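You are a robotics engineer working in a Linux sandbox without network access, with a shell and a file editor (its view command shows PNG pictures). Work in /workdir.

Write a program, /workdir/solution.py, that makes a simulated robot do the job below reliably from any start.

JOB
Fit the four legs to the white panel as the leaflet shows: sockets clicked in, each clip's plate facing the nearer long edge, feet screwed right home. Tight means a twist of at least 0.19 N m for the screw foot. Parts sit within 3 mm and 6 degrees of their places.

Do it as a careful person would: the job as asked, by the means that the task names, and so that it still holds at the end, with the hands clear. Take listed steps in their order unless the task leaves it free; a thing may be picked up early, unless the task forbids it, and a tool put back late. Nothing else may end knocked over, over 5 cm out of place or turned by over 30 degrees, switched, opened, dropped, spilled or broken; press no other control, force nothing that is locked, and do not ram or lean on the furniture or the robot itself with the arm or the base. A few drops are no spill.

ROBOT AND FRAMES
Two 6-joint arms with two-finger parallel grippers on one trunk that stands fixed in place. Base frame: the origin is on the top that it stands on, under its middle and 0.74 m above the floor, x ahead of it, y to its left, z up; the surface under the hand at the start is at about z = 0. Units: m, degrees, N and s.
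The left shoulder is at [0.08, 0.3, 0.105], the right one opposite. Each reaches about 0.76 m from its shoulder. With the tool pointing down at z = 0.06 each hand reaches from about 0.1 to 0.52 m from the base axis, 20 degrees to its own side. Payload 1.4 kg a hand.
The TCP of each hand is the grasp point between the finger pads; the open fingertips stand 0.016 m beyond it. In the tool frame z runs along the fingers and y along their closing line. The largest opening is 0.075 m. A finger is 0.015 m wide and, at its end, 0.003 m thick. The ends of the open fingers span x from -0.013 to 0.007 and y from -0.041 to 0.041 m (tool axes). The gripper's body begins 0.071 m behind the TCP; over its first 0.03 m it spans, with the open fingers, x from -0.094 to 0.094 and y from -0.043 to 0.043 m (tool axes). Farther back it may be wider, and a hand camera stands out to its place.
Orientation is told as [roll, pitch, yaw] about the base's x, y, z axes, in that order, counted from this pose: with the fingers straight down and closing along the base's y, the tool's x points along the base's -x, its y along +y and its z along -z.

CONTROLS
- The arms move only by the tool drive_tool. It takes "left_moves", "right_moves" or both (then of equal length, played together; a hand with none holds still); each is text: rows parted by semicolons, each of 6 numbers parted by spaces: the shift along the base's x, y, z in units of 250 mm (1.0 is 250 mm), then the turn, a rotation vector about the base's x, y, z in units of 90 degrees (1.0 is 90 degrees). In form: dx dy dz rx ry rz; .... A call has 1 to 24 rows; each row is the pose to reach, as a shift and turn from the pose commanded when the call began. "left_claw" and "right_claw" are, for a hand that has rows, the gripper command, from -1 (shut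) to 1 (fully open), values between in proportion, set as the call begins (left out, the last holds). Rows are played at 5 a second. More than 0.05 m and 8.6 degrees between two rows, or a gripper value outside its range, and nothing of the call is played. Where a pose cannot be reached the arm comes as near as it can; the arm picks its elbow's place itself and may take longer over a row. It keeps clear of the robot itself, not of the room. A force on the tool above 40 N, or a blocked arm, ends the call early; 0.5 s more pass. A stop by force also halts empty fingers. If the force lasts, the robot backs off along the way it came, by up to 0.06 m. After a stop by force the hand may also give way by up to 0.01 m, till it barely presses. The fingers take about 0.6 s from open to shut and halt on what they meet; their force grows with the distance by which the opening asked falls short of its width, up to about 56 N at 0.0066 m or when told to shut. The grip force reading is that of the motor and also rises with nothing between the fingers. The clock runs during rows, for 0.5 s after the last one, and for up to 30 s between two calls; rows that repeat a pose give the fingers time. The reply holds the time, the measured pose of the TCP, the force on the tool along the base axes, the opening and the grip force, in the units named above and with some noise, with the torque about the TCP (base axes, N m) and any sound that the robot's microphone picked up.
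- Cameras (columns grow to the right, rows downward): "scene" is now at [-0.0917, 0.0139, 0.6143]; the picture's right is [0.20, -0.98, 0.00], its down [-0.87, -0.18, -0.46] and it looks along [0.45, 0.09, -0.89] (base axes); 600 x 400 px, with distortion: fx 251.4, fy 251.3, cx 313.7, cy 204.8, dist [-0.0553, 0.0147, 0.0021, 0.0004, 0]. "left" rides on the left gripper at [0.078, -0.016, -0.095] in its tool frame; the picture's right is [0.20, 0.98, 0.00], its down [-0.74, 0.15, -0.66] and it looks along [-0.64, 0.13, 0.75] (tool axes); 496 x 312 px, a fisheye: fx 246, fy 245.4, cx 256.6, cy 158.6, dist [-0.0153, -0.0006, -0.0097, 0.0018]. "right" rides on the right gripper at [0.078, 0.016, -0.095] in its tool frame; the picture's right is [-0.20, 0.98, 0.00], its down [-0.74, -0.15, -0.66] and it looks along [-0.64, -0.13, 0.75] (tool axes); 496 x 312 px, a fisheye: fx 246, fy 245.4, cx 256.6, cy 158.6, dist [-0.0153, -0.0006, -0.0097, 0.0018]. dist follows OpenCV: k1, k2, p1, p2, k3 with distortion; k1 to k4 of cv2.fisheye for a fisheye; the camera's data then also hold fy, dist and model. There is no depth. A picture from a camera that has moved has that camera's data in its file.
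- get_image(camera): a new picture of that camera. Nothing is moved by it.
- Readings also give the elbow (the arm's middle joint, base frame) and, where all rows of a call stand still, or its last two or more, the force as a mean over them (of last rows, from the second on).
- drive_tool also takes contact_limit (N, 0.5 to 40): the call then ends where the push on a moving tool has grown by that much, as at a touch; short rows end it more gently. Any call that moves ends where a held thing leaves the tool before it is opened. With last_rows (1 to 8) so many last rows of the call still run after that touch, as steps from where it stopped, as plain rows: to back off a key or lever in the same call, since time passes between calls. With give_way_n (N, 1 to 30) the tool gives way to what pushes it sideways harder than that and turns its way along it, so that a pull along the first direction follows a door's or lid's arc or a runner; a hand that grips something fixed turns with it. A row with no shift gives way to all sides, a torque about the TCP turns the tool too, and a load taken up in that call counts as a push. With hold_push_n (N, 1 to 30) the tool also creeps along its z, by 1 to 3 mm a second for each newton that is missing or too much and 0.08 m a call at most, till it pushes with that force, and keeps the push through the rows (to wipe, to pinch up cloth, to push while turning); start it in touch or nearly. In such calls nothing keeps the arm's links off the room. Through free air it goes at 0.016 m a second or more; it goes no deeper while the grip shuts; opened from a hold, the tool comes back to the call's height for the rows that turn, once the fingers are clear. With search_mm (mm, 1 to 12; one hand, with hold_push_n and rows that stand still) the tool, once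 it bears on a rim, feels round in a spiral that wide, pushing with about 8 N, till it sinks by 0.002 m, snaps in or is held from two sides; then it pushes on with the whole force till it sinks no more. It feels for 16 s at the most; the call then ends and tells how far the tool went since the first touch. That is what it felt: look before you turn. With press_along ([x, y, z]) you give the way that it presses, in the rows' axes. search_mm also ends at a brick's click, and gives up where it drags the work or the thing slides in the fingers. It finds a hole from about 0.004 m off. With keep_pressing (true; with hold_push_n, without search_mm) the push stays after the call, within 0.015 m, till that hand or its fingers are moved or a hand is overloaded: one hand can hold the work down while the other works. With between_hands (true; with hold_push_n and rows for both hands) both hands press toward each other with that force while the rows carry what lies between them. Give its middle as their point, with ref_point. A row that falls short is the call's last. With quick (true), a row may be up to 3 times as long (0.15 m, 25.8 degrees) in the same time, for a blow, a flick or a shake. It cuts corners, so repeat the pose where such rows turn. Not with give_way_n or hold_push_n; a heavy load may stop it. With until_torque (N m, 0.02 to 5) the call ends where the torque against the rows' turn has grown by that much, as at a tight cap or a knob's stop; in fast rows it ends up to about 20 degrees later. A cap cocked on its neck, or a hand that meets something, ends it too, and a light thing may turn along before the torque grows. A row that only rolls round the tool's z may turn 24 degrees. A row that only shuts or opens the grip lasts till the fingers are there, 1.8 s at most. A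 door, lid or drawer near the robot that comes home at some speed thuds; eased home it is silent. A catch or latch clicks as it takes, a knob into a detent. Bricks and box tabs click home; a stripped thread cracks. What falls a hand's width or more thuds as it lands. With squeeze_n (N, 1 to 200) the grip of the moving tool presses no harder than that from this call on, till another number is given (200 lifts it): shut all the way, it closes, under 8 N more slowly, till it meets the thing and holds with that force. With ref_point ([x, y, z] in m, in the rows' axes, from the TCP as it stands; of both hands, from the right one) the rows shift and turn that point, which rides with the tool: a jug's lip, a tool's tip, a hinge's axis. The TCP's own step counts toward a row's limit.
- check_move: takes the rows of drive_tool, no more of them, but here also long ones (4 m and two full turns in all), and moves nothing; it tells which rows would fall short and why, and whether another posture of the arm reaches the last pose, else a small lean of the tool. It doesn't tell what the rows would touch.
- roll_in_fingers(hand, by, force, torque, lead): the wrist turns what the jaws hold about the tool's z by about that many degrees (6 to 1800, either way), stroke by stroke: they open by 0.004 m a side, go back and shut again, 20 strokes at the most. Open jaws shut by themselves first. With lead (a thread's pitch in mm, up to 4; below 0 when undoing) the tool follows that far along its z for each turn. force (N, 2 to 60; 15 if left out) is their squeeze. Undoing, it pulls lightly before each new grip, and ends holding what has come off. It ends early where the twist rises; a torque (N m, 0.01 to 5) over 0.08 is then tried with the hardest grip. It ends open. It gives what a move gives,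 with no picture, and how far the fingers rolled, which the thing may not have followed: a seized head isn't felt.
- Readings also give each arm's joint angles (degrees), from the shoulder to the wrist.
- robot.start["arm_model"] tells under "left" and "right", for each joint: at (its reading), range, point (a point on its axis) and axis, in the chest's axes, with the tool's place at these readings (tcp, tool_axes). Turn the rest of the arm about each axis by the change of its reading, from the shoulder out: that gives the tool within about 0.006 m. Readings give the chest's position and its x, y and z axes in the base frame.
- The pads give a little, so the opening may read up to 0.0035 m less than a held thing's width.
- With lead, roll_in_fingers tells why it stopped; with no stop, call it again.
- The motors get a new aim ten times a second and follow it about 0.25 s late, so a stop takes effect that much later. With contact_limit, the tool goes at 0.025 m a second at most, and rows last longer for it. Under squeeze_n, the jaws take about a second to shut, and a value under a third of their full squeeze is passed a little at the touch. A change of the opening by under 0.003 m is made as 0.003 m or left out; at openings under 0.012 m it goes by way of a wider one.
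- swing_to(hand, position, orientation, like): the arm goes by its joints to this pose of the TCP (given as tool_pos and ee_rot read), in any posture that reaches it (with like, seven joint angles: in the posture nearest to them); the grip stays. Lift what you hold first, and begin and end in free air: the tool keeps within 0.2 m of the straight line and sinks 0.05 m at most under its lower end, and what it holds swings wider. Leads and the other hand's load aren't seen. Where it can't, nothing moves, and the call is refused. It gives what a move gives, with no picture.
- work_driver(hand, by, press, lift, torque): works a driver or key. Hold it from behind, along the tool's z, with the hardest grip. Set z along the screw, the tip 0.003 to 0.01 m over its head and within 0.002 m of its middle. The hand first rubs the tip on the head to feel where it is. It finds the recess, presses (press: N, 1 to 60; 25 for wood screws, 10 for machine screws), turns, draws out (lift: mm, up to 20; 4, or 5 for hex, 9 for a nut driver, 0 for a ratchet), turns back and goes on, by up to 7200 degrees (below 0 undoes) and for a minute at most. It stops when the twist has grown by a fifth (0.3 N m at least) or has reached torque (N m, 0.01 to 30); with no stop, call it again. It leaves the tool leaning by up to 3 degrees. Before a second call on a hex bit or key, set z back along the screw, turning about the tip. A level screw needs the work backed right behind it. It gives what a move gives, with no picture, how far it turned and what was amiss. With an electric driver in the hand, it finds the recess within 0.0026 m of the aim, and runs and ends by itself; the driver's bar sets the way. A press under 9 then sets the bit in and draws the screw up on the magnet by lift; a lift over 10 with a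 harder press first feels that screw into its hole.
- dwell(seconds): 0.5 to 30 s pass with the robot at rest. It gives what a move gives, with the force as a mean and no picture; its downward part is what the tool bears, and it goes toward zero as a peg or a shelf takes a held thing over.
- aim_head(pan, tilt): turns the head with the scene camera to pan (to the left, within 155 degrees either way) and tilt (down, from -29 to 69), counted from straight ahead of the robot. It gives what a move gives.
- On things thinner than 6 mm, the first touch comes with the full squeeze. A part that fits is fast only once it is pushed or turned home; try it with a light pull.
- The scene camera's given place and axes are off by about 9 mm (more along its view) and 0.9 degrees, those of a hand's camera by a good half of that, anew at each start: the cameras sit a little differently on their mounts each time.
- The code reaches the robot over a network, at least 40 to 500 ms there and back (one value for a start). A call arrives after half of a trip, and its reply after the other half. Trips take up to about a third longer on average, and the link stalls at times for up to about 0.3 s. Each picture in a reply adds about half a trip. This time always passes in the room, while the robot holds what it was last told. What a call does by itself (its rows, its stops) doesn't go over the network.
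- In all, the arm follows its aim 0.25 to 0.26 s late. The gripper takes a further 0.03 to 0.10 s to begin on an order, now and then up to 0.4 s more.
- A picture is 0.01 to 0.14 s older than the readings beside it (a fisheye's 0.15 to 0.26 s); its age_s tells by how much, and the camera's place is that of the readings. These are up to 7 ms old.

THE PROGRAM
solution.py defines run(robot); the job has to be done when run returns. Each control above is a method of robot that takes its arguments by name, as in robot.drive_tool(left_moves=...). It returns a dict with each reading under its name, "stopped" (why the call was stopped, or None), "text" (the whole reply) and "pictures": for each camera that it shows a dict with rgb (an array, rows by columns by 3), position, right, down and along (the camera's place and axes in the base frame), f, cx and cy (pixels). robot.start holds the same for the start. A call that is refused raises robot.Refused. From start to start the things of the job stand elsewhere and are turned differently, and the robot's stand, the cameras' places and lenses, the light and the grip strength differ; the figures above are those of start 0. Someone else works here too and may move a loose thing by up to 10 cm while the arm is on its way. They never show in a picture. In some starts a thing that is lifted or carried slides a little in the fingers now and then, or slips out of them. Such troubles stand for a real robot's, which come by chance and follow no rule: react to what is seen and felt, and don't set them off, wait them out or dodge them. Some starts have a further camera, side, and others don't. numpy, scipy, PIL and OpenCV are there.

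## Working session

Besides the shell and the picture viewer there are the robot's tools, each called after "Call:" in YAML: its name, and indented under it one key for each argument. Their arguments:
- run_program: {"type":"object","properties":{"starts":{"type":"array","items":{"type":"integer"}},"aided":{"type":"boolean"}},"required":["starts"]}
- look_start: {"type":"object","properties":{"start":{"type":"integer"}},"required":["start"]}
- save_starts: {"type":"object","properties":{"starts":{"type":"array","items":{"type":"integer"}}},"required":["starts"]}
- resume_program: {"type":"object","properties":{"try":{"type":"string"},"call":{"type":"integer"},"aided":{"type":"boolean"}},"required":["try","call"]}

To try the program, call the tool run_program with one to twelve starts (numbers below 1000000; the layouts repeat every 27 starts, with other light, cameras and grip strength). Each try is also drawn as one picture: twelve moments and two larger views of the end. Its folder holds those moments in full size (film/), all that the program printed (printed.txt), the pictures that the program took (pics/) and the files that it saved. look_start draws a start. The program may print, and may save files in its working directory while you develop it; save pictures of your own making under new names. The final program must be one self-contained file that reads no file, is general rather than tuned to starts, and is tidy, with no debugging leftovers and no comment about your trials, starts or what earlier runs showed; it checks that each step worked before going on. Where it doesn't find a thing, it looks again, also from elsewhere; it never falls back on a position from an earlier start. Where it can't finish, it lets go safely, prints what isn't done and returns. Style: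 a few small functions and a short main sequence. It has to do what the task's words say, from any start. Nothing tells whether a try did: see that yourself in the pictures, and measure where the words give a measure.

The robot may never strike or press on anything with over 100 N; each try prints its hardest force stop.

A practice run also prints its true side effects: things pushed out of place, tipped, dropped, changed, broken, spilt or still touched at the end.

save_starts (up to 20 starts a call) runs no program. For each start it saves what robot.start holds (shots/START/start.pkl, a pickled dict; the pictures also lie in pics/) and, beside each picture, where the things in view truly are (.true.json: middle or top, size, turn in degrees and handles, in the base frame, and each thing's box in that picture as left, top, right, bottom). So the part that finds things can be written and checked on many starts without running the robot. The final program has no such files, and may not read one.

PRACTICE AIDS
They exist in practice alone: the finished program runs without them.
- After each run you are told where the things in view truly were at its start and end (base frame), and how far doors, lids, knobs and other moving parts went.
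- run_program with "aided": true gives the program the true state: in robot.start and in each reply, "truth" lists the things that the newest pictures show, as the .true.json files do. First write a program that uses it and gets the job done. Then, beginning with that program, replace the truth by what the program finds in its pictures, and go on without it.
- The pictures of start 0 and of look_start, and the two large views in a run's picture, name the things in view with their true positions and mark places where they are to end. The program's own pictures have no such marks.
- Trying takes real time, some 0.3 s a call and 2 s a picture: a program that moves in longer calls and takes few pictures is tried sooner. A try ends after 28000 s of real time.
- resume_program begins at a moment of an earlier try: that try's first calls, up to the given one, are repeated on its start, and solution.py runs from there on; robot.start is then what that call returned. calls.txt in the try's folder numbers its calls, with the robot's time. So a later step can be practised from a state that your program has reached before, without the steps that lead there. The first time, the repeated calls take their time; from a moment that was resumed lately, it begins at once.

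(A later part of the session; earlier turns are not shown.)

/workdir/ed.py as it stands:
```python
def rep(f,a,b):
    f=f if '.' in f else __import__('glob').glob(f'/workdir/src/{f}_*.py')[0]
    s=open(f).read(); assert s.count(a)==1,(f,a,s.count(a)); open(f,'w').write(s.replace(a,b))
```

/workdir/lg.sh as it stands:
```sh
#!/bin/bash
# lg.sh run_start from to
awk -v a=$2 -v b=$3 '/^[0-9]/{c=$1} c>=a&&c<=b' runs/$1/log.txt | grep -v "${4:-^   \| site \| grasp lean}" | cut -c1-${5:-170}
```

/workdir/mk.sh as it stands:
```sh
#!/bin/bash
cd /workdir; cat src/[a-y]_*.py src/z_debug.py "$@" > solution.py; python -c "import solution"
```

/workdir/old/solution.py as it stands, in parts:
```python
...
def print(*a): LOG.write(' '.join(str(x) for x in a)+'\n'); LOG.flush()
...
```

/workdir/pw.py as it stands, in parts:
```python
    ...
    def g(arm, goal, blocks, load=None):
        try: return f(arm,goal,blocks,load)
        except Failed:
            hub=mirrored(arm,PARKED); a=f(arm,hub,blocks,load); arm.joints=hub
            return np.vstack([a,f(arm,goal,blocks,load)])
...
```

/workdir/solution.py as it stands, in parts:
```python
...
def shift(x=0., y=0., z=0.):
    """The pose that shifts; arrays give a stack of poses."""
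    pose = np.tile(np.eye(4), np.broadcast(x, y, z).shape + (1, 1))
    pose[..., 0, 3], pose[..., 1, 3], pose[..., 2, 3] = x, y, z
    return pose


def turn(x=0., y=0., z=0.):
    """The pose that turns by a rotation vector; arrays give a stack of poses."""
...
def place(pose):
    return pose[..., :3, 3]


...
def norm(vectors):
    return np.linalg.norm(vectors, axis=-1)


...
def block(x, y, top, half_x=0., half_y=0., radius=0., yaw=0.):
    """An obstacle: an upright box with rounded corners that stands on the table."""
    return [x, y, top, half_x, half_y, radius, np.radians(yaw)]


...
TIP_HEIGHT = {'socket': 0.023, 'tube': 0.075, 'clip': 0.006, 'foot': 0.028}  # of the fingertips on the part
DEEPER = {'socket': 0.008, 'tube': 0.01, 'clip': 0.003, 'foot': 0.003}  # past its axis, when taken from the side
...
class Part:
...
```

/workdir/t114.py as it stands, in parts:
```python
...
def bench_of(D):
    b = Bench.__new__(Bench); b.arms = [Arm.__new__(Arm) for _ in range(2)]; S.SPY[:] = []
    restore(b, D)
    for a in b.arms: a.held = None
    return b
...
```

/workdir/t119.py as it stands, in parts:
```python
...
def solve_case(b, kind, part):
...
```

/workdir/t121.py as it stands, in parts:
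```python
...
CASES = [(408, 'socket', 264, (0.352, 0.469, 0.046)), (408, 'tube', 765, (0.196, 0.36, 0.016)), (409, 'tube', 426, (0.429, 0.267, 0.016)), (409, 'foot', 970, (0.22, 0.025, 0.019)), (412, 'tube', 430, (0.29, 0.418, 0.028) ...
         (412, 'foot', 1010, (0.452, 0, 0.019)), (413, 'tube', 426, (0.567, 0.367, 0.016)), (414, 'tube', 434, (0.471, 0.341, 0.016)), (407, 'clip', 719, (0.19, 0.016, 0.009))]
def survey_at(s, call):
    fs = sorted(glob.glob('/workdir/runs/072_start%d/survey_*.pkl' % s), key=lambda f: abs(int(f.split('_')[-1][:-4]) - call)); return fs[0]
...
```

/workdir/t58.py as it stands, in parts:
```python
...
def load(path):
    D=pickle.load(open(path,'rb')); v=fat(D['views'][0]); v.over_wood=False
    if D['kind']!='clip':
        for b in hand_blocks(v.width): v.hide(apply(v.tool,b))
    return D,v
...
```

View /workdir/v/g.png

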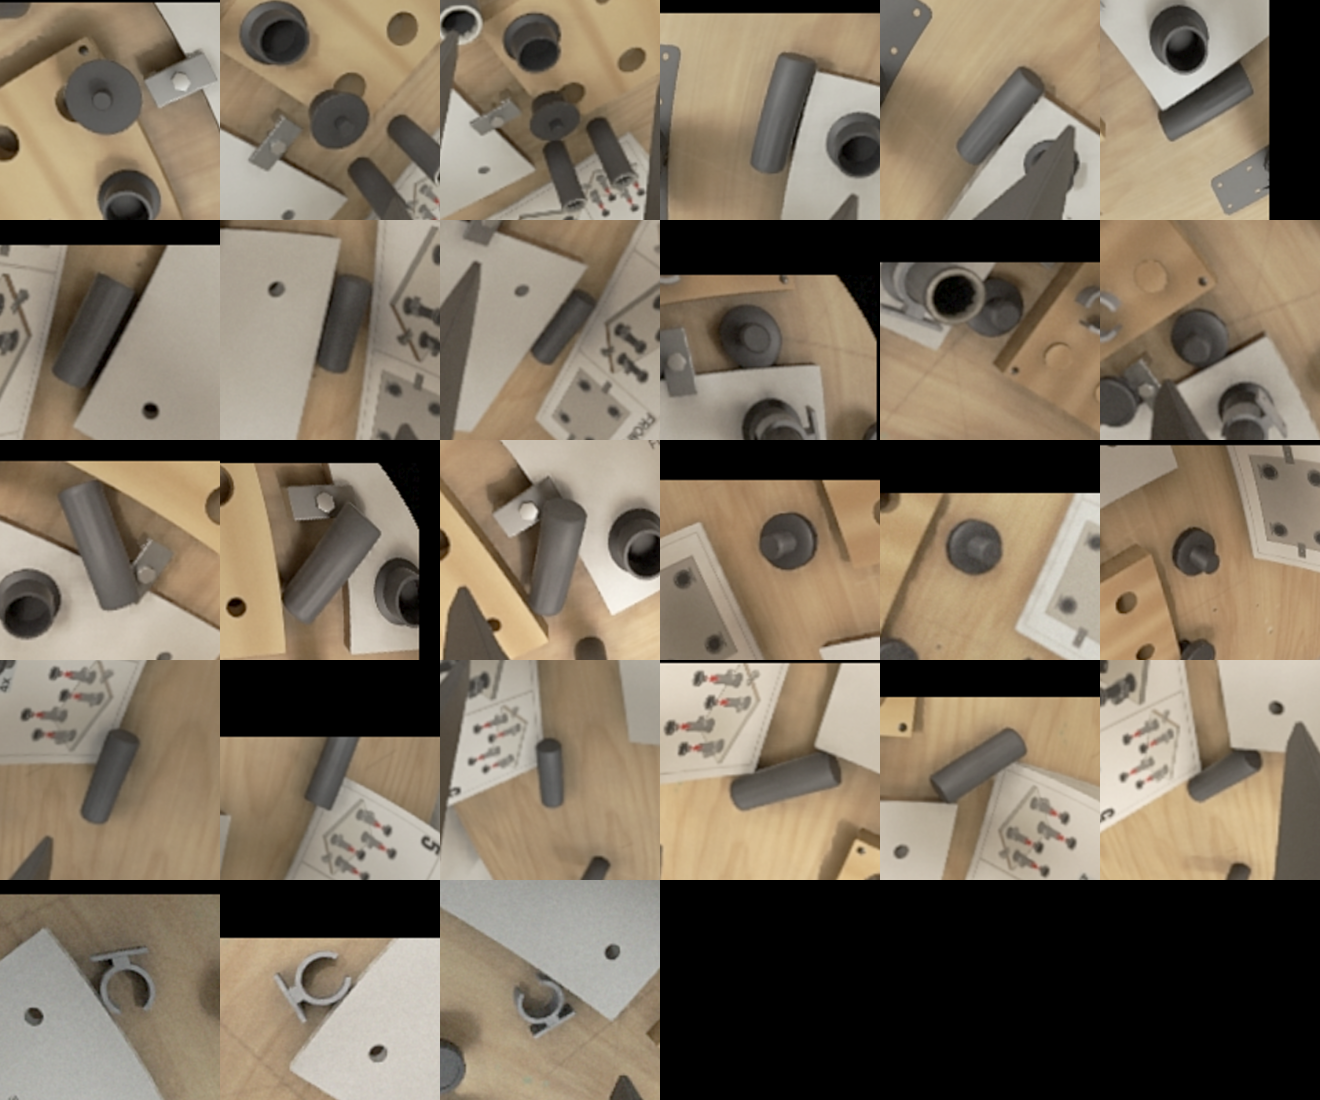

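```bash
cd /workdir && ./mk.sh && cp solution.py /tmp/sol_reg.py && (OMP_NUM_THREADS=1 timeout 1500 python t114.py 'runs/068_*/survey_1[0-9][0-9].pkl' > /tmp/reg068.txt 2>&1 &) ; F="site\|^ *\(socket\|tube\|clip\|foot\) \|shared\|ends"; ./lg.sh 072_start412 1005 1125 | cut -c1-200 | grep -v "$F" | head -30; ./lg.sh 072_start407 700 955 | cut -c1-200 | grep -v "$F" | head -40; grep -h "site" runs/072_*/log.txt | awk '$1<175' | grep -v "tilt [0-9] .*tilt [0-9] \|tilt 1[0-9] " | awk '{for(i=1;i<=NF;i++) if($i=="tilt") t[++n]=$(i+1); if ((t[n]-t[n-1])^2>200) print}' | cut -c1-200
```

```text
1007 survey
1008 CHECKPOINT
1008 move foot leg None risk 36.91 right [ 0.4395 -0.0021  0.018 ] (array([0.3784, 0.1996, 0.0467]), array([ 0. ,  1. , -0.1]))
1013   look 0.955 [ 0.439 -0.003  0.02 ] tilt 178 | ok off [-13  -3   1] tilt 180 yaw 37
1016   look 0.974 [ 0.439 -0.003  0.02 ] tilt 178 | ok off [-12  -3   1] tilt 180 yaw 37
1019   look 0.9754 [ 0.44  -0.003  0.02 ] tilt 178 | ok off [-12  -3   1] tilt 180 yaw 37
1022 !! drive_tool stopped in row 1 (right hand): the force on the tool passed its limit at 40 N (the readings are from after the stop); the commanded pose is now the mea
1023   met 0.4197 -0.03645 0.01728 [-0.2 -0.2  0.4]
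1023 FAILED the fingers met something at a foot
1107 survey
1108 CHECKPOINT
1108 move foot leg None risk 42.32 right [ 0.4394 -0.0027  0.017 ] (array([0.3784, 0.1996, 0.0467]), array([ 0. ,  1. , -0.1]))
1113   look 0.9957 [ 0.439 -0.003  0.019] tilt 177 | ok off [-13  -3   0] tilt 180 yaw 37
1116   look 0.9677 [ 0.44  -0.003  0.02 ] tilt 178 | ok off [-12  -3   1] tilt 180 yaw 37
1119   look 0.98 [ 0.439 -0.003  0.02 ] tilt 178 | ok off [-13  -3   0] tilt 180 yaw 37
1123   met 0.4269 -0.03371 0.01485 [-5.1 -1.3  7.5]
1123 FAILED the fingers met something at a foot
702 survey
703 CHECKPOINT
703 drag -19.73 right [0.04 0.   0.  ] [ -0. -16. 134.  48.   1.  12.]
707   look 0.9117 [ 0.245 -0.297  0.037] tilt 1 yaw 179.7 | ok off [-14  -2   2] tilt 0 yaw -180
715   dragged [ 0.6  0.1 -0.1] [-4.   0.6  4.3]
719 FAILED no clip can be got to its place
811 survey
812 CHECKPOINT
812 drag -16.87 right [ 0.0346 -0.02    0.    ] [ 21. -18. 136.  43.  -2.   4.]
816   look 0.9616 [ 0.246 -0.221  0.036] tilt 1 yaw 179.8 | ok off [-14  -1   1] tilt 0 yaw -180
825   dragged [ 3.3 -3.8  0.9] [-2.3  1.   0.1]
829 FAILED no clip can be got to its place
924 survey
925 CHECKPOINT
925 move clip leg None risk 24.58 right [0.1773 0.0213 0.0088] (array([ 0.1298, -0.0826,  0.0005]), array([0., 0., 1.]))
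929   look 0.9649 [0.175 0.016 0.008] tilt 0 yaw -112.0 | ok off [-15   0  -1] tilt 0 yaw -112
929 drag -25.32 right [-0.0346  0.02    0.    ] [ 28.  -9. 129.  38.  -9.  11.]
933   look 0.9007 [ 0.268 -0.155  0.04 ] tilt 11 yaw -137.3 | ok off [-14  -1   1] tilt 11 yaw -137
947   dragged [-35.8  19.7  -0.3] [1.1 0.1 0.4]
951 FAILED no clip can be got to its place
951 RESULT lost clip no clip can be got to its place
152 site socket 0.451 {'foot': 0.55, 'socket': 0.45} [0.198 0.594 0.025] tilt 120 | ok off [-8  1  3] tilt 37 yaw -14
```

```bash
cd /workdir && cat > e3.py <<'E'
from ed import rep
rep('g', """    deeper = DEEPER[kind] * (tube | (abs(leans) > 65))
    height = np.where(tube & (abs(leans) > 90), 0, TIP_HEIGHT[kind]) + deeper  # a tube is taken by its nearer end
""", """    deeper = np.where(abs(leans) > 65, DEEPER[kind], 0.01 * tube)
    height = np.where(abs(leans) > 90, 0.01, 0.085) if tube else TIP_HEIGHT[kind] + deeper  # a tube: at its nearer end
""")
rep('g', "'tube': 0.01, 'clip': 0.003", "'tube': 0.004, 'clip': 0.003")
rep('h', """    return [block(*place(shift(x, y) @ turn(z=yaw) @ shift(0.15 + z / 2))[:2], z + 0.055, 0.155, 0.215, yaw=yaw)
            for z in np.arange(0, 0.25, 0.055)]
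""", """    steps = 0, 0.02, 0.045, 0.075, 0.11, 0.165, 0.22, 0.275
    return [block(*place(shift(x, y) @ turn(z=yaw) @ shift(0.15 + low / 2))[:2], high, 0.155, 0.215, yaw=yaw)
            for low, high in zip(steps, steps[1:])]
""")
E
cat /tmp/reg068.txt; python e3.py; cat src/[a-y]_*.py src/z_debug.py > solution.py; cat > t122.py <<'E'
from t119 import *
from t121 import CASES, survey_at
def one(case):
    s, kind, call, c = case
    n = int(survey_at(s, call).split('_')[-1][:-4]); st = min(glob.glob('/workdir/runs/072_start%d/state_*.pkl' % s), key=lambda g: abs(int(g.split('_')[-1][:-4]) - n))
    b = bench_of(pickle.load(open(st, 'rb'))); p = min(b.loose, key=lambda p: norm(p.middle - c))
    x, y, _, _, _, _, yaw = b.fixed[5]; T = shift(x, y) @ turn(z=np.degrees(yaw))
    steps = 0, 0.02, 0.045, 0.075, 0.11, 0.165, 0.22, 0.275
    new = [block(*place(T @ shift(low / 2))[:2], high, 0.155, 0.215, yaw=np.degrees(yaw)) for low, high in zip(steps, steps[1:])]
    old = list(b.fixed); out = ''
    for fixed in old, old[:5] + new:
        b.fixed = fixed; q = Part(p.kind, p.pose)
        out += '\n   %s' % (solve_case(b, kind, q),)
    return '%d %s' % (s, kind) + out
if __name__ == '__main__':
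    for c in CASES:
        if c[1] == 'tube': print(one(c), flush=True)
E
time OMP_NUM_THREADS=1 python t122.py
```

```text
multiprocessing.pool.RemoteTraceback: 
"""
Traceback (most recent call last):
  File "/workdir/t114.py", line 22, in one
    A = np.c_[C[:, :2] - [.3, .1], np.ones(len(C))]; W = np.linalg.solve(A[g].T @ A[g] + np.diag([.01, .01, 1e-6]), A[g].T @ (N - C)[g])
              ~^^^^^^^
IndexError: too many indices for array: array is 1-dimensional, but 2 were indexed
"""

The above exception was the direct cause of the following exception:

Traceback (most recent call last):
  File "/workdir/t114.py", line 35, in <module>
    for r in Pool(2).imap(one, fs): print(r, flush=True)
             ~~~~~~~~~~~~^^^^^^^^^
IndexError: too many indices for array: array is 1-dimensional, but 2 were indexed
408 tube
   (True, ['l-110 r27>90@0.31', 'l+50 r5>leg'], 6.801127910614014)
   (True, ['l-110 r27>90@0.31', 'l+50 r5>leg'], 7.120096206665039)
409 tube
   (False, ['NONE'], 6.233270168304443)
   (False, ['NONE'], 6.423583745956421)
412 tube
   (True, ['l+60 r12>0@0.48', 'l+20 r0>leg'], 1.2474675178527832)
   (True, ['l+60 r12>0@0.48', 'l+20 r0>leg'], 1.2924747467041016)
413 tube
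   (True, ['l-90 r29>90@0.33', 'l+50 r6>leg'], 6.920155048370361)
   (True, ['l-90 r29>90@0.33', 'l+50 r6>leg'], 7.350448131561279)
414 tube
   (False, ['NONE'], 6.8128767013549805)
   (True, ['l-90 r38>90@0.31', 'l+55 r10>0@0.41', 'l+20 r0>leg'], 8.426676273345947)
real	0m59.066s
user	0m58.265s
sys	0m0.727s
```

```bash
cd /workdir && ls src && wc -l src/*.py && cat t114.py && cat final.py && cat mk.sh
```

```text
a_geom.py
b_view.py
c_arm.py
d_room.py
e_cal.py
f_parts.py
g_grasp.py
h_survey.py
i_bench.py
j_plan.py
k_carry.py
l_fit.py
m_screw.py
y_main.py
z_debug.py
  123 src/a_geom.py
   82 src/b_view.py
  173 src/c_arm.py
  112 src/d_room.py
  153 src/e_cal.py
  166 src/f_parts.py
   95 src/g_grasp.py
  135 src/h_survey.py
  105 src/i_bench.py
  104 src/j_plan.py
  174 src/k_carry.py
  152 src/l_fit.py
  167 src/m_screw.py
   76 src/y_main.py
   61 src/z_debug.py
 1878 total
"""offline survey against the truth: python t114.py GLOB [v]"""
from t113 import *
import time
from multiprocessing import Pool

def centre_of(kind,P): return apply(P,[[0.0065*(kind=='clip'),0,HEIGHT[kind]/2]])[0]
def bench_of(D):
    b = Bench.__new__(Bench); b.arms = [Arm.__new__(Arm) for _ in range(2)]; S.SPY[:] = []
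    restore(b, D)
    for a in b.arms: a.held = None
    return b
def one(f):
    D = pickle.load(open(f, 'rb'))
    T = [t for t in D['truth'] if t['name'] in KIND]
    if not T: return f + ' no truth'
    V = [sview(d) for d in D['views']]; b = bench_of(D)
    log = []; S.DEBUG = lambda *a, **k: log.append(a)
    t0 = time.time(); b.take_stock(V); dt = time.time() - t0; parts = b.loose
    k = max(i for i, a in enumerate(log) if a[0] == 'shared'); sites = [a for a in log[k:] if a[0] == 'site']; out = ['ends %.1f %.1f' % a[1:] for a in log if a[0] == 'ends' and len(sys.argv) > 2]; first = [a for a in log[:k] if a[0] == 'site']
    T = [t for t in T if not any(KIND[t['name']] == k and norm(centre_of(k, p.pose) - t['centre']) < 0.02 for leg in b.legs for k, p in leg.items())]
    C = np.array([centre_of(p.kind, p.pose) for p in parts]); N = np.array([min((t['centre'] for t in T), key=lambda x: norm(c - x)) for c in C]); g = norm(C - N) < 0.035
    A = np.c_[C[:, :2] - [.3, .1], np.ones(len(C))]; W = np.linalg.solve(A[g].T @ A[g] + np.diag([.01, .01, 1e-6]), A[g].T @ (N - C)[g])
    used = []
    for p, s, c in zip(parts, sites, C + A @ W):
        t = min(T, key=lambda t: norm(c - t['centre']) + 0.02 * (KIND[t['name']] != p.kind)); tt = t['tilt']
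        if p.kind == 'clip': tt = min(tt, 180 - tt)
        ok = KIND[t['name']] == p.kind and norm(c - t['centre']) < 0.01 and abs(tilt_of(p.pose) - tt) < 15
        if norm(c - t['centre']) < 0.025 and KIND[t['name']] == p.kind: used.append(id(t))
        if not ok or len(sys.argv) > 2 and (tt > 45 or t['centre'][2] > 0.024 and p.kind != 'tube' and t['centre'][2] != 0.035):
            out.append('%s %s %.2f at %s off %s tilt %d/%d %s %s' % ('  ok' if ok else 'BAD ', p.kind, s[2], c.round(3), MM(c - t['centre']).round(), tilt_of(p.pose), t['tilt'], KIND[t['name']], s[3]))
    out += ['MISS %s %s %d' % (KIND[t['name']], t['centre'], t['tilt']) for t in T if id(t) not in used]
    return '%s %ds first %d min %.2f; n %d/%d min %.2f lead %.2f' % (f[14:-4], dt, len(first), min([a[2] for a in first] + [1]), len(parts), len(T), min([a[2] for a in sites] + [1]), min([1] + [a[2] - max([0] + [v for k, v in a[3].items() if k != a[1]]) for a in sites])) + ''.join('\n    ' + o for o in out)
if __name__ == '__main__':
    fs = sorted(glob.glob('/workdir/' + sys.argv[1]))
    for r in Pool(2).imap(one, fs): print(r, flush=True)
"""Builds solution.py from src without any debugging, and reports unused names."""
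import ast, glob, re, sys
text = ''.join(open(f).read() for f in sorted(glob.glob('/workdir/src/[a-y]_*.py')))
out = [l for l in text.split('\n') if not (re.match(r'\s*(DEBUG|DUMP|KEEP|TRACE|CHECK|SURVEYED)\(', l) or l.endswith('# DEBUG'))]
text = '\n'.join(out).rstrip('\n') + '\n'
for word in 'DEBUG DUMP KEEP TRACE CHECK SURVEYED LEG( MM( TRUE( Spy SPY slim truth pickle'.split():
    if re.search(r'(?<![A-Za-z_])' + re.escape(word), text): print('left over:', word)
tree = ast.parse(text)
loads = [n.id for n in ast.walk(tree) if isinstance(n, ast.Name) and isinstance(n.ctx, ast.Load)]
attrs = [n.attr for n in ast.walk(tree) if isinstance(n, ast.Attribute) and isinstance(n.ctx, ast.Load)]
for n in ast.walk(tree):
    if isinstance(n, ast.Attribute) and isinstance(n.ctx, ast.Store) and n.attr not in attrs: print('attribute never read', n.attr, n.lineno)
    if isinstance(n, (ast.FunctionDef, ast.ClassDef)) and n.name not in loads + attrs + ['run', '__init__']: print('unused', n.name)
    if isinstance(n, ast.FunctionDef):
        used = {m.id for m in ast.walk(n) if isinstance(m, ast.Name) and isinstance(m.ctx, ast.Load)}
        made = {m.id for m in ast.walk(n) if isinstance(m, ast.Name) and isinstance(m.ctx, ast.Store)} | {a.arg for a in n.args.args}
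        if made - used - {'_'}: print('in', n.name, 'unused', made - used - {'_'})
for n in tree.body:
    if isinstance(n, ast.Assign):
        for m in ast.walk(n):
            if isinstance(m, ast.Name) and isinstance(m.ctx, ast.Store) and m.id not in loads + ['_']: print('unused', m.id)
print(len(out), 'lines; longer than 120:', [(i + 1, len(l)) for i, l in enumerate(out) if len(l) > 120])
open(sys.argv[1] if sys.argv[1:] else '/workdir/solution.py', 'w').write(text)
#!/bin/bash
cd /workdir; cat src/[a-y]_*.py src/z_debug.py "$@" > solution.py; python -c "import solution"
```

```bash
cd /workdir && python final.py /tmp/check.py && cat src/h_survey.py src/i_bench.py
```

```text
1767 lines; longer than 120: []
# ---------------------------------------------------------------- surveying the table

TABLE = (MAP[..., 0] > -0.08) & (MAP[..., 0] < 0.56) & (MAP[..., 1] > -0.56) & (MAP[..., 1] < 0.86)
FLOORS = -0.004, 0.004, 0.013, 0.022, 0.03  # from the table to the top of a rack
END_OVER_END = shift(z=HEIGHT['tube']) @ turn(x=180)


def colours(view, z):
    """Maps of the cells at height z that the view shows as wood, as black, as grey and as white."""
    rgb, seen = from_above(view, z)
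    blue, red = (rgb[..., BLUE] + 4) / (rgb[..., RED] + 4), rgb[..., RED]
    blue = blue / np.percentile(blue[seen & TABLE], 25)
    red = red / np.median(red[seen & TABLE & (blue < 1.15)])
    black = red < 0.42 + 0.6 * np.clip(blue - 1, 0, 0.3)
    wood = ~black & (blue < 1.25)
    grey = ~black & (blue > 1.55) & (red < 1.1)
    return np.float32([wood, black, grey, ~wood & ~black & ~grey]) * seen


def oblong(half, middle=(0, 0), yaw=0):
    """How far the cells of a filter lie outside an oblong."""
    cells = np.c_[lattice(*[np.arange(-65, 66) * CELL] * 2), np.zeros(131 ** 2)]
    return (abs(apply(turn(z=-yaw), cells)[:, :2] - middle) - half).max(1).reshape(131, 131)


def find_leaflet(views, panel):
    """The leaning leaflet as obstacles, found by its lower edge."""
    wood, *others = sum(colours(view, 0) for view in views)
    paper = (sum(others) - wood) / (sum(others) + wood + 1)
    paper[gaps(map_points(0.01), panel_blocks(panel)).reshape(paper.shape) < 0] = 0
    fits = []
    for yaw in range(-30, 31, 2):
        beyond = oblong((0.02, 0.21), (0.02, 0), yaw)
        inside, around = beyond < 0, (beyond > 0) & (oblong((0.03, 0.25), (0, 0), yaw) < 0)
        score = cv2.filter2D(paper, -1, inside / inside.sum() - around / around.sum(), borderType=cv2.BORDER_CONSTANT)
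        score[MAP[..., 0] < panel[0, 3] + PANEL_HALF[0]] = 0
        fits.append((score.max(), yaw, *MAP.reshape(-1, 2)[score.argmax()]))
    score, yaw, x, y = max(fits)
    DEBUG('leaflet', score, yaw, place(shift(x, y) @ turn(z=yaw) @ shift(0.0965)))
    if score < 0.5:
        raise Failed('the leaflet is not to be seen')
    steps = 0, 0.02, 0.045, 0.075, 0.11, 0.165, 0.22, 0.275
    return [block(*place(shift(x, y) @ turn(z=yaw) @ shift(0.15 + low / 2))[:2], high, 0.155, 0.215, yaw=yaw)
            for low, high in zip(steps, steps[1:])]


def panel_blocks(panel):
    yaw = yaw_of(panel)
    clamps = apply(panel, [[0, side * (PANEL_HALF[1] + 0.014), 0] for side in (-1, 1)])
    return [block(*place(panel), *PANEL_HALF, yaw=yaw)] + [block(x, y, *size, yaw=yaw) for x, y, _ in clamps
                                                           for size in ((0.024, 0.013, 0.026), (0.031, 0.008, 0.008))]


def peaks(share, least, thorough):
    """The places where a map has its highest values; a thorough search also takes those on the slopes."""
    share, places = share * (thorough | (share == ndimage.maximum_filter(share, 13))), []
    while share.max() > least and len(places) < 24:
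        places.append(MAP.reshape(-1, 2)[share.argmax()])
        share[norm(MAP - places[-1]) < 0.025] = 0
    return places


def best_views(views, point):
    """The three views that show most of a point's surroundings from nearest."""
    def worth(view):
        return view.shows(view.project(circle(0.025) + point)).mean() ** 2 / norm(place(view.pose) - point)

    return sorted(views, key=worth)[-3:]


def likely_parts(views, known, kinds, thorough):
    """Parts of some kinds fitted to the black and the grey patches, each with its score."""
    sites, open_cells = [], TABLE & (gaps(map_points(RACK_TOP + 0.001), known + STANDS).reshape(TABLE.shape) > 0.008)
    for z in (0.02, 0.04) if thorough else [0.035]:
        wood, black, grey, white = sum(colours(view, z) for view in views)
        share = open_cells * cv2.GaussianBlur(black / (black + 2 * wood + white + 0.5), (0, 0), 2)
        sites += [(kind, spot, 0.02 if kind == 'tube' else 0.012, FLOORS, RESTS[kind])
                  for kind in kinds if kind != 'clip' for spot in peaks(share, 0.4, thorough)]
    for z in ([0, RACK_TOP] + [PANEL_TOP] * thorough) * ('clip' in kinds):
        wood, black, grey, white = sum(colours(view, z + 0.013) for view in views)
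        share = open_cells * cv2.GaussianBlur(grey / (grey + black + wood + white + 0.5), (0, 0), 4)
        sites += [('clip', spot, 0.02, [z], [tilt]) for spot in peaks(share, 0.1, thorough)
                  for tilt in (RESTS['clip'] if thorough else [0])]
    fits = [(kind, *find_part(best_views(views, [*spot, 0.025]), kind, spot, *where)) for kind, spot, *where in sites]
    return [(Part(kind, pose), score) for kind, pose, score in fits
            if score > LEAST_SCORE[kind] and gaps(Part(kind, pose).middle, known + STANDS) > 0]


def shared_out(fits, wanted):
    """Shares the wanted kinds out among the things that were found, since some kinds look much alike."""
    things = {}
    for part, score in sorted(fits, key=lambda fit: -fit[1]):
        spot = [*part.middle[:2], 0.015]
        thing = next((other for other in things if gaps(spot, other.blocks()) < 0.01), part)
        things.setdefault(thing, {}).setdefault(part.kind, (part, score))
    fits = [[thing.get(kind, (None, 0)) for kind in wanted] for thing in things.values()]
    scores = np.reshape([score for row in fits for _, score in row], (len(fits), len(wanted)))
    DEBUG('shared')
    for r, c in zip(*linear_sum_assignment(-scores)):  # DEBUG
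        if fits[r][c][0]: DEBUG('site', wanted[c], fits[r][c][1], {k: round(float(v[1]), 2) for k, v in list(things.values())[r].items()}, TRUE(fits[r][c][0]))  # DEBUG
    return [fits[row][column] for row, column in zip(*linear_sum_assignment(-scores)) if scores[row, column]]


def rule_out(parts, views):
    """Rules parts out in the views; gives them as obstacles."""
    for part in parts:
        for view in views:
            part.hide_in(view)
    return [each for part in parts for each in part.blocks()]


def loose_parts(views, known, wanted):
    """The wanted parts, as far as they show. Kinds that are not plain to see are sought once more, thoroughly."""
    fits = likely_parts(views, known, KINDS, False)
    plain = [part for part, score in shared_out(fits, wanted) if score > 0.5]
    kinds = [kind for kind in KINDS if sum(part.kind == kind for part in plain) < wanted.count(kind)]
    if kinds:
        rest = [view.twin() for view in views]
        fits += likely_parts(rest, known + rule_out(plain, rest), kinds, True)
    return [part for part, _ in shared_out(fits, wanted)]


def openness(views, pose):
    """How far a tube's upper end looks like the open one, with a pale ring round a dark bore."""
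    disc, total = np.vstack([circle(radius, HEIGHT['tube'], 12) for radius in (0.004, 0.008, 0.012)]), 0
    for view in views:
        eye = place(inv(pose) @ view.pose) - disc.mean(0)
        facing = eye[2] / norm(eye)
        if facing > 0.3 and view.shows(view.project(apply(pose, disc))).all():
            seen, score = refine([view], 'tube', pose, [0.003] * 3 + [2, 2, 0], (3, 2))
            blue = sample(view.rgb[..., BLUE], view.project(apply(seen, disc)))
            total += (score > 0.45) * facing / norm(eye) ** 2 * (blue.std() / (blue.mean() + 5) - 0.45 * facing)
    return total


# ---------------------------------------------------------------- what is known of the table

UNSEEN = [block(0.3, 0.1, 0.1, 1, 1), block(0.8, 0.1, 0.28, 0.33, 0.45)]  # room for things not yet looked at
NEAR_LOOK, FAR_LOOK, PARKED = np.array([[0, -20, 100, 84, 0, 90], [0, 0, 85, 70, 0, -90], [50, -20, 100, 80, 0, 0]])
SWEEPS = {'left': (range(-85, 141, 25), range(100, -51, -25)), 'right': (range(-70, 81, 25), range(50, -51, -25))}


def mirrored(arm, joints):
    """A posture of the left arm, for either arm."""
    return joints * [arm.sign, 1, 1, 1, arm.sign, arm.sign]


class Bench:
    """The arms and the things around them. While one arm works, the other is parked."""

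    def __init__(self, robot):
        self.robot = robot
        self.arms = [Arm(robot, side) for side in SHOULDERS]
        self.panel, self.fixed, self.surveys = None, UNSEEN, 0
        self.loose, self.legs, self.finished = [], [{} for _ in HOLES], []
        self.vacated = {kind: [] for kind in KINDS}  # where parts stood upright before they were taken
        self.shunned = []  # the camera's places at grasps that went wrong
        self.thread_left = [THREAD for _ in HOLES]  # degrees until each foot is down; None once it is tight

    def hole(self, leg):
        """The pose of a leg's hole, with x toward the nearer long edge."""
        return self.panel @ shift(*HOLES[leg]) @ turn(z=180 * (HOLES[leg, 0] < 0))

    def parts(self, but=None):
        return [part for parts in [self.loose, *map(dict.values, self.legs)] for part in parts if part is not but]

    def lacking(self, kind):
        return [leg for leg, parts in enumerate(self.legs) if kind not in parts]

    def blocks(self, arm, but=None):
        other_arm = block(0.1, -0.38 * arm.sign, 0.6, 0.05, 0.1, 0.08)
        return self.fixed + [other_arm] + [each for part in self.parts(but) for each in part.blocks()]

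    def travel(self, arm, goal):
        load = None if arm.held is None else arm.held.balls()
        if not arm.follow(plan_way(arm, goal, self.blocks(arm) + [RACKS], load)):
            raise Failed('the %s arm was stopped on its way' % arm.side)

    def park(self, but=None):
        for arm in self.arms:
            if arm is not but and abs(arm.aim - mirrored(arm, PARKED)).max() > 1:
                self.travel(arm, mirrored(arm, PARKED))

    def views_from(self, arm, postures):
        self.park(but=arm)
        arm.grip(OPEN)
        views = []
        for joints in postures:
            self.travel(arm, joints)
            views.append(arm.look())
        return views

    def calibrate(self):
        """Finds the panel and calibrates both arms on it."""
        for arm in self.arms:
            arm.follow([arm.joints + [0, -15, 15, -10, 0, 0]])
        self.park()
        random = np.random.default_rng(1)
        for pan, tilt in (15, 58), (0, 50), (35, 62), (15, 45):
            rough = find_panel(head_view(self.robot, pan, tilt))
            if rough is not None:
                views = {}
                for arm in self.arms:
                    postures = calibration_postures(arm, rough, self.blocks(arm), arm.look(), random)
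                    views[arm] = self.views_from(arm, postures)
                self.panel = calibrate(views, rough)
            if self.panel is not None:
                return
        raise Failed('the panel is not to be found')

    def survey(self):
        """Looks over the whole table for the loose parts, each time from other places."""
        views, aside = [], self.surveys * 10 % 25
        self.surveys += 1
        for arm in self.arms:
            postures = np.array([mirrored(arm, look + [swing - aside, 0, 0, 0, 0, 0])
                                 for look, swings in zip((NEAR_LOOK, FAR_LOOK), SWEEPS[arm.side]) for swing in swings])
            views += self.views_from(arm, postures[clearance(arm, postures, self.blocks(arm)) > 0.02])
        SURVEYED(self, views)
        self.take_stock(views)
        DEBUG('survey', *['%s %s' % (part.kind, TRUE(part)) for part in self.loose], sep='\n   ')

    def take_stock(self, views):
        if self.fixed is UNSEEN:
            self.fixed = panel_blocks(self.panel) + find_leaflet(views, self.panel)
        for leg, parts in enumerate(self.legs):
            for kind in KINDS[len(parts):][:1] * bool(parts):  # a part that slipped may have dropped into its place
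                whole = dict(parts, **{kind: Part(kind, seat_of(self, kind, leg))})
                if find_fitted(best_views(views, whole[kind].middle), whole, kind, [0.002] * 3 + [1, 1, 0])[1] > 0.38:
                    DEBUG('DROPPED IN', kind, leg)
                    self.legs[leg] = whole
        self.loose = []
        known = self.fixed + rule_out(self.parts(), views)
        self.loose = loose_parts(views, known, [kind for kind in KINDS for _ in self.lacking(kind)])
        for part in self.loose:
            if part.kind == 'tube' and tilt_of(part.pose) > 45:
                DEBUG('ends', openness(views, part.pose), openness(views, part.pose @ END_OVER_END))
                part.pose = max(part.pose, part.pose @ END_OVER_END, key=lambda pose: openness(views, pose))
```

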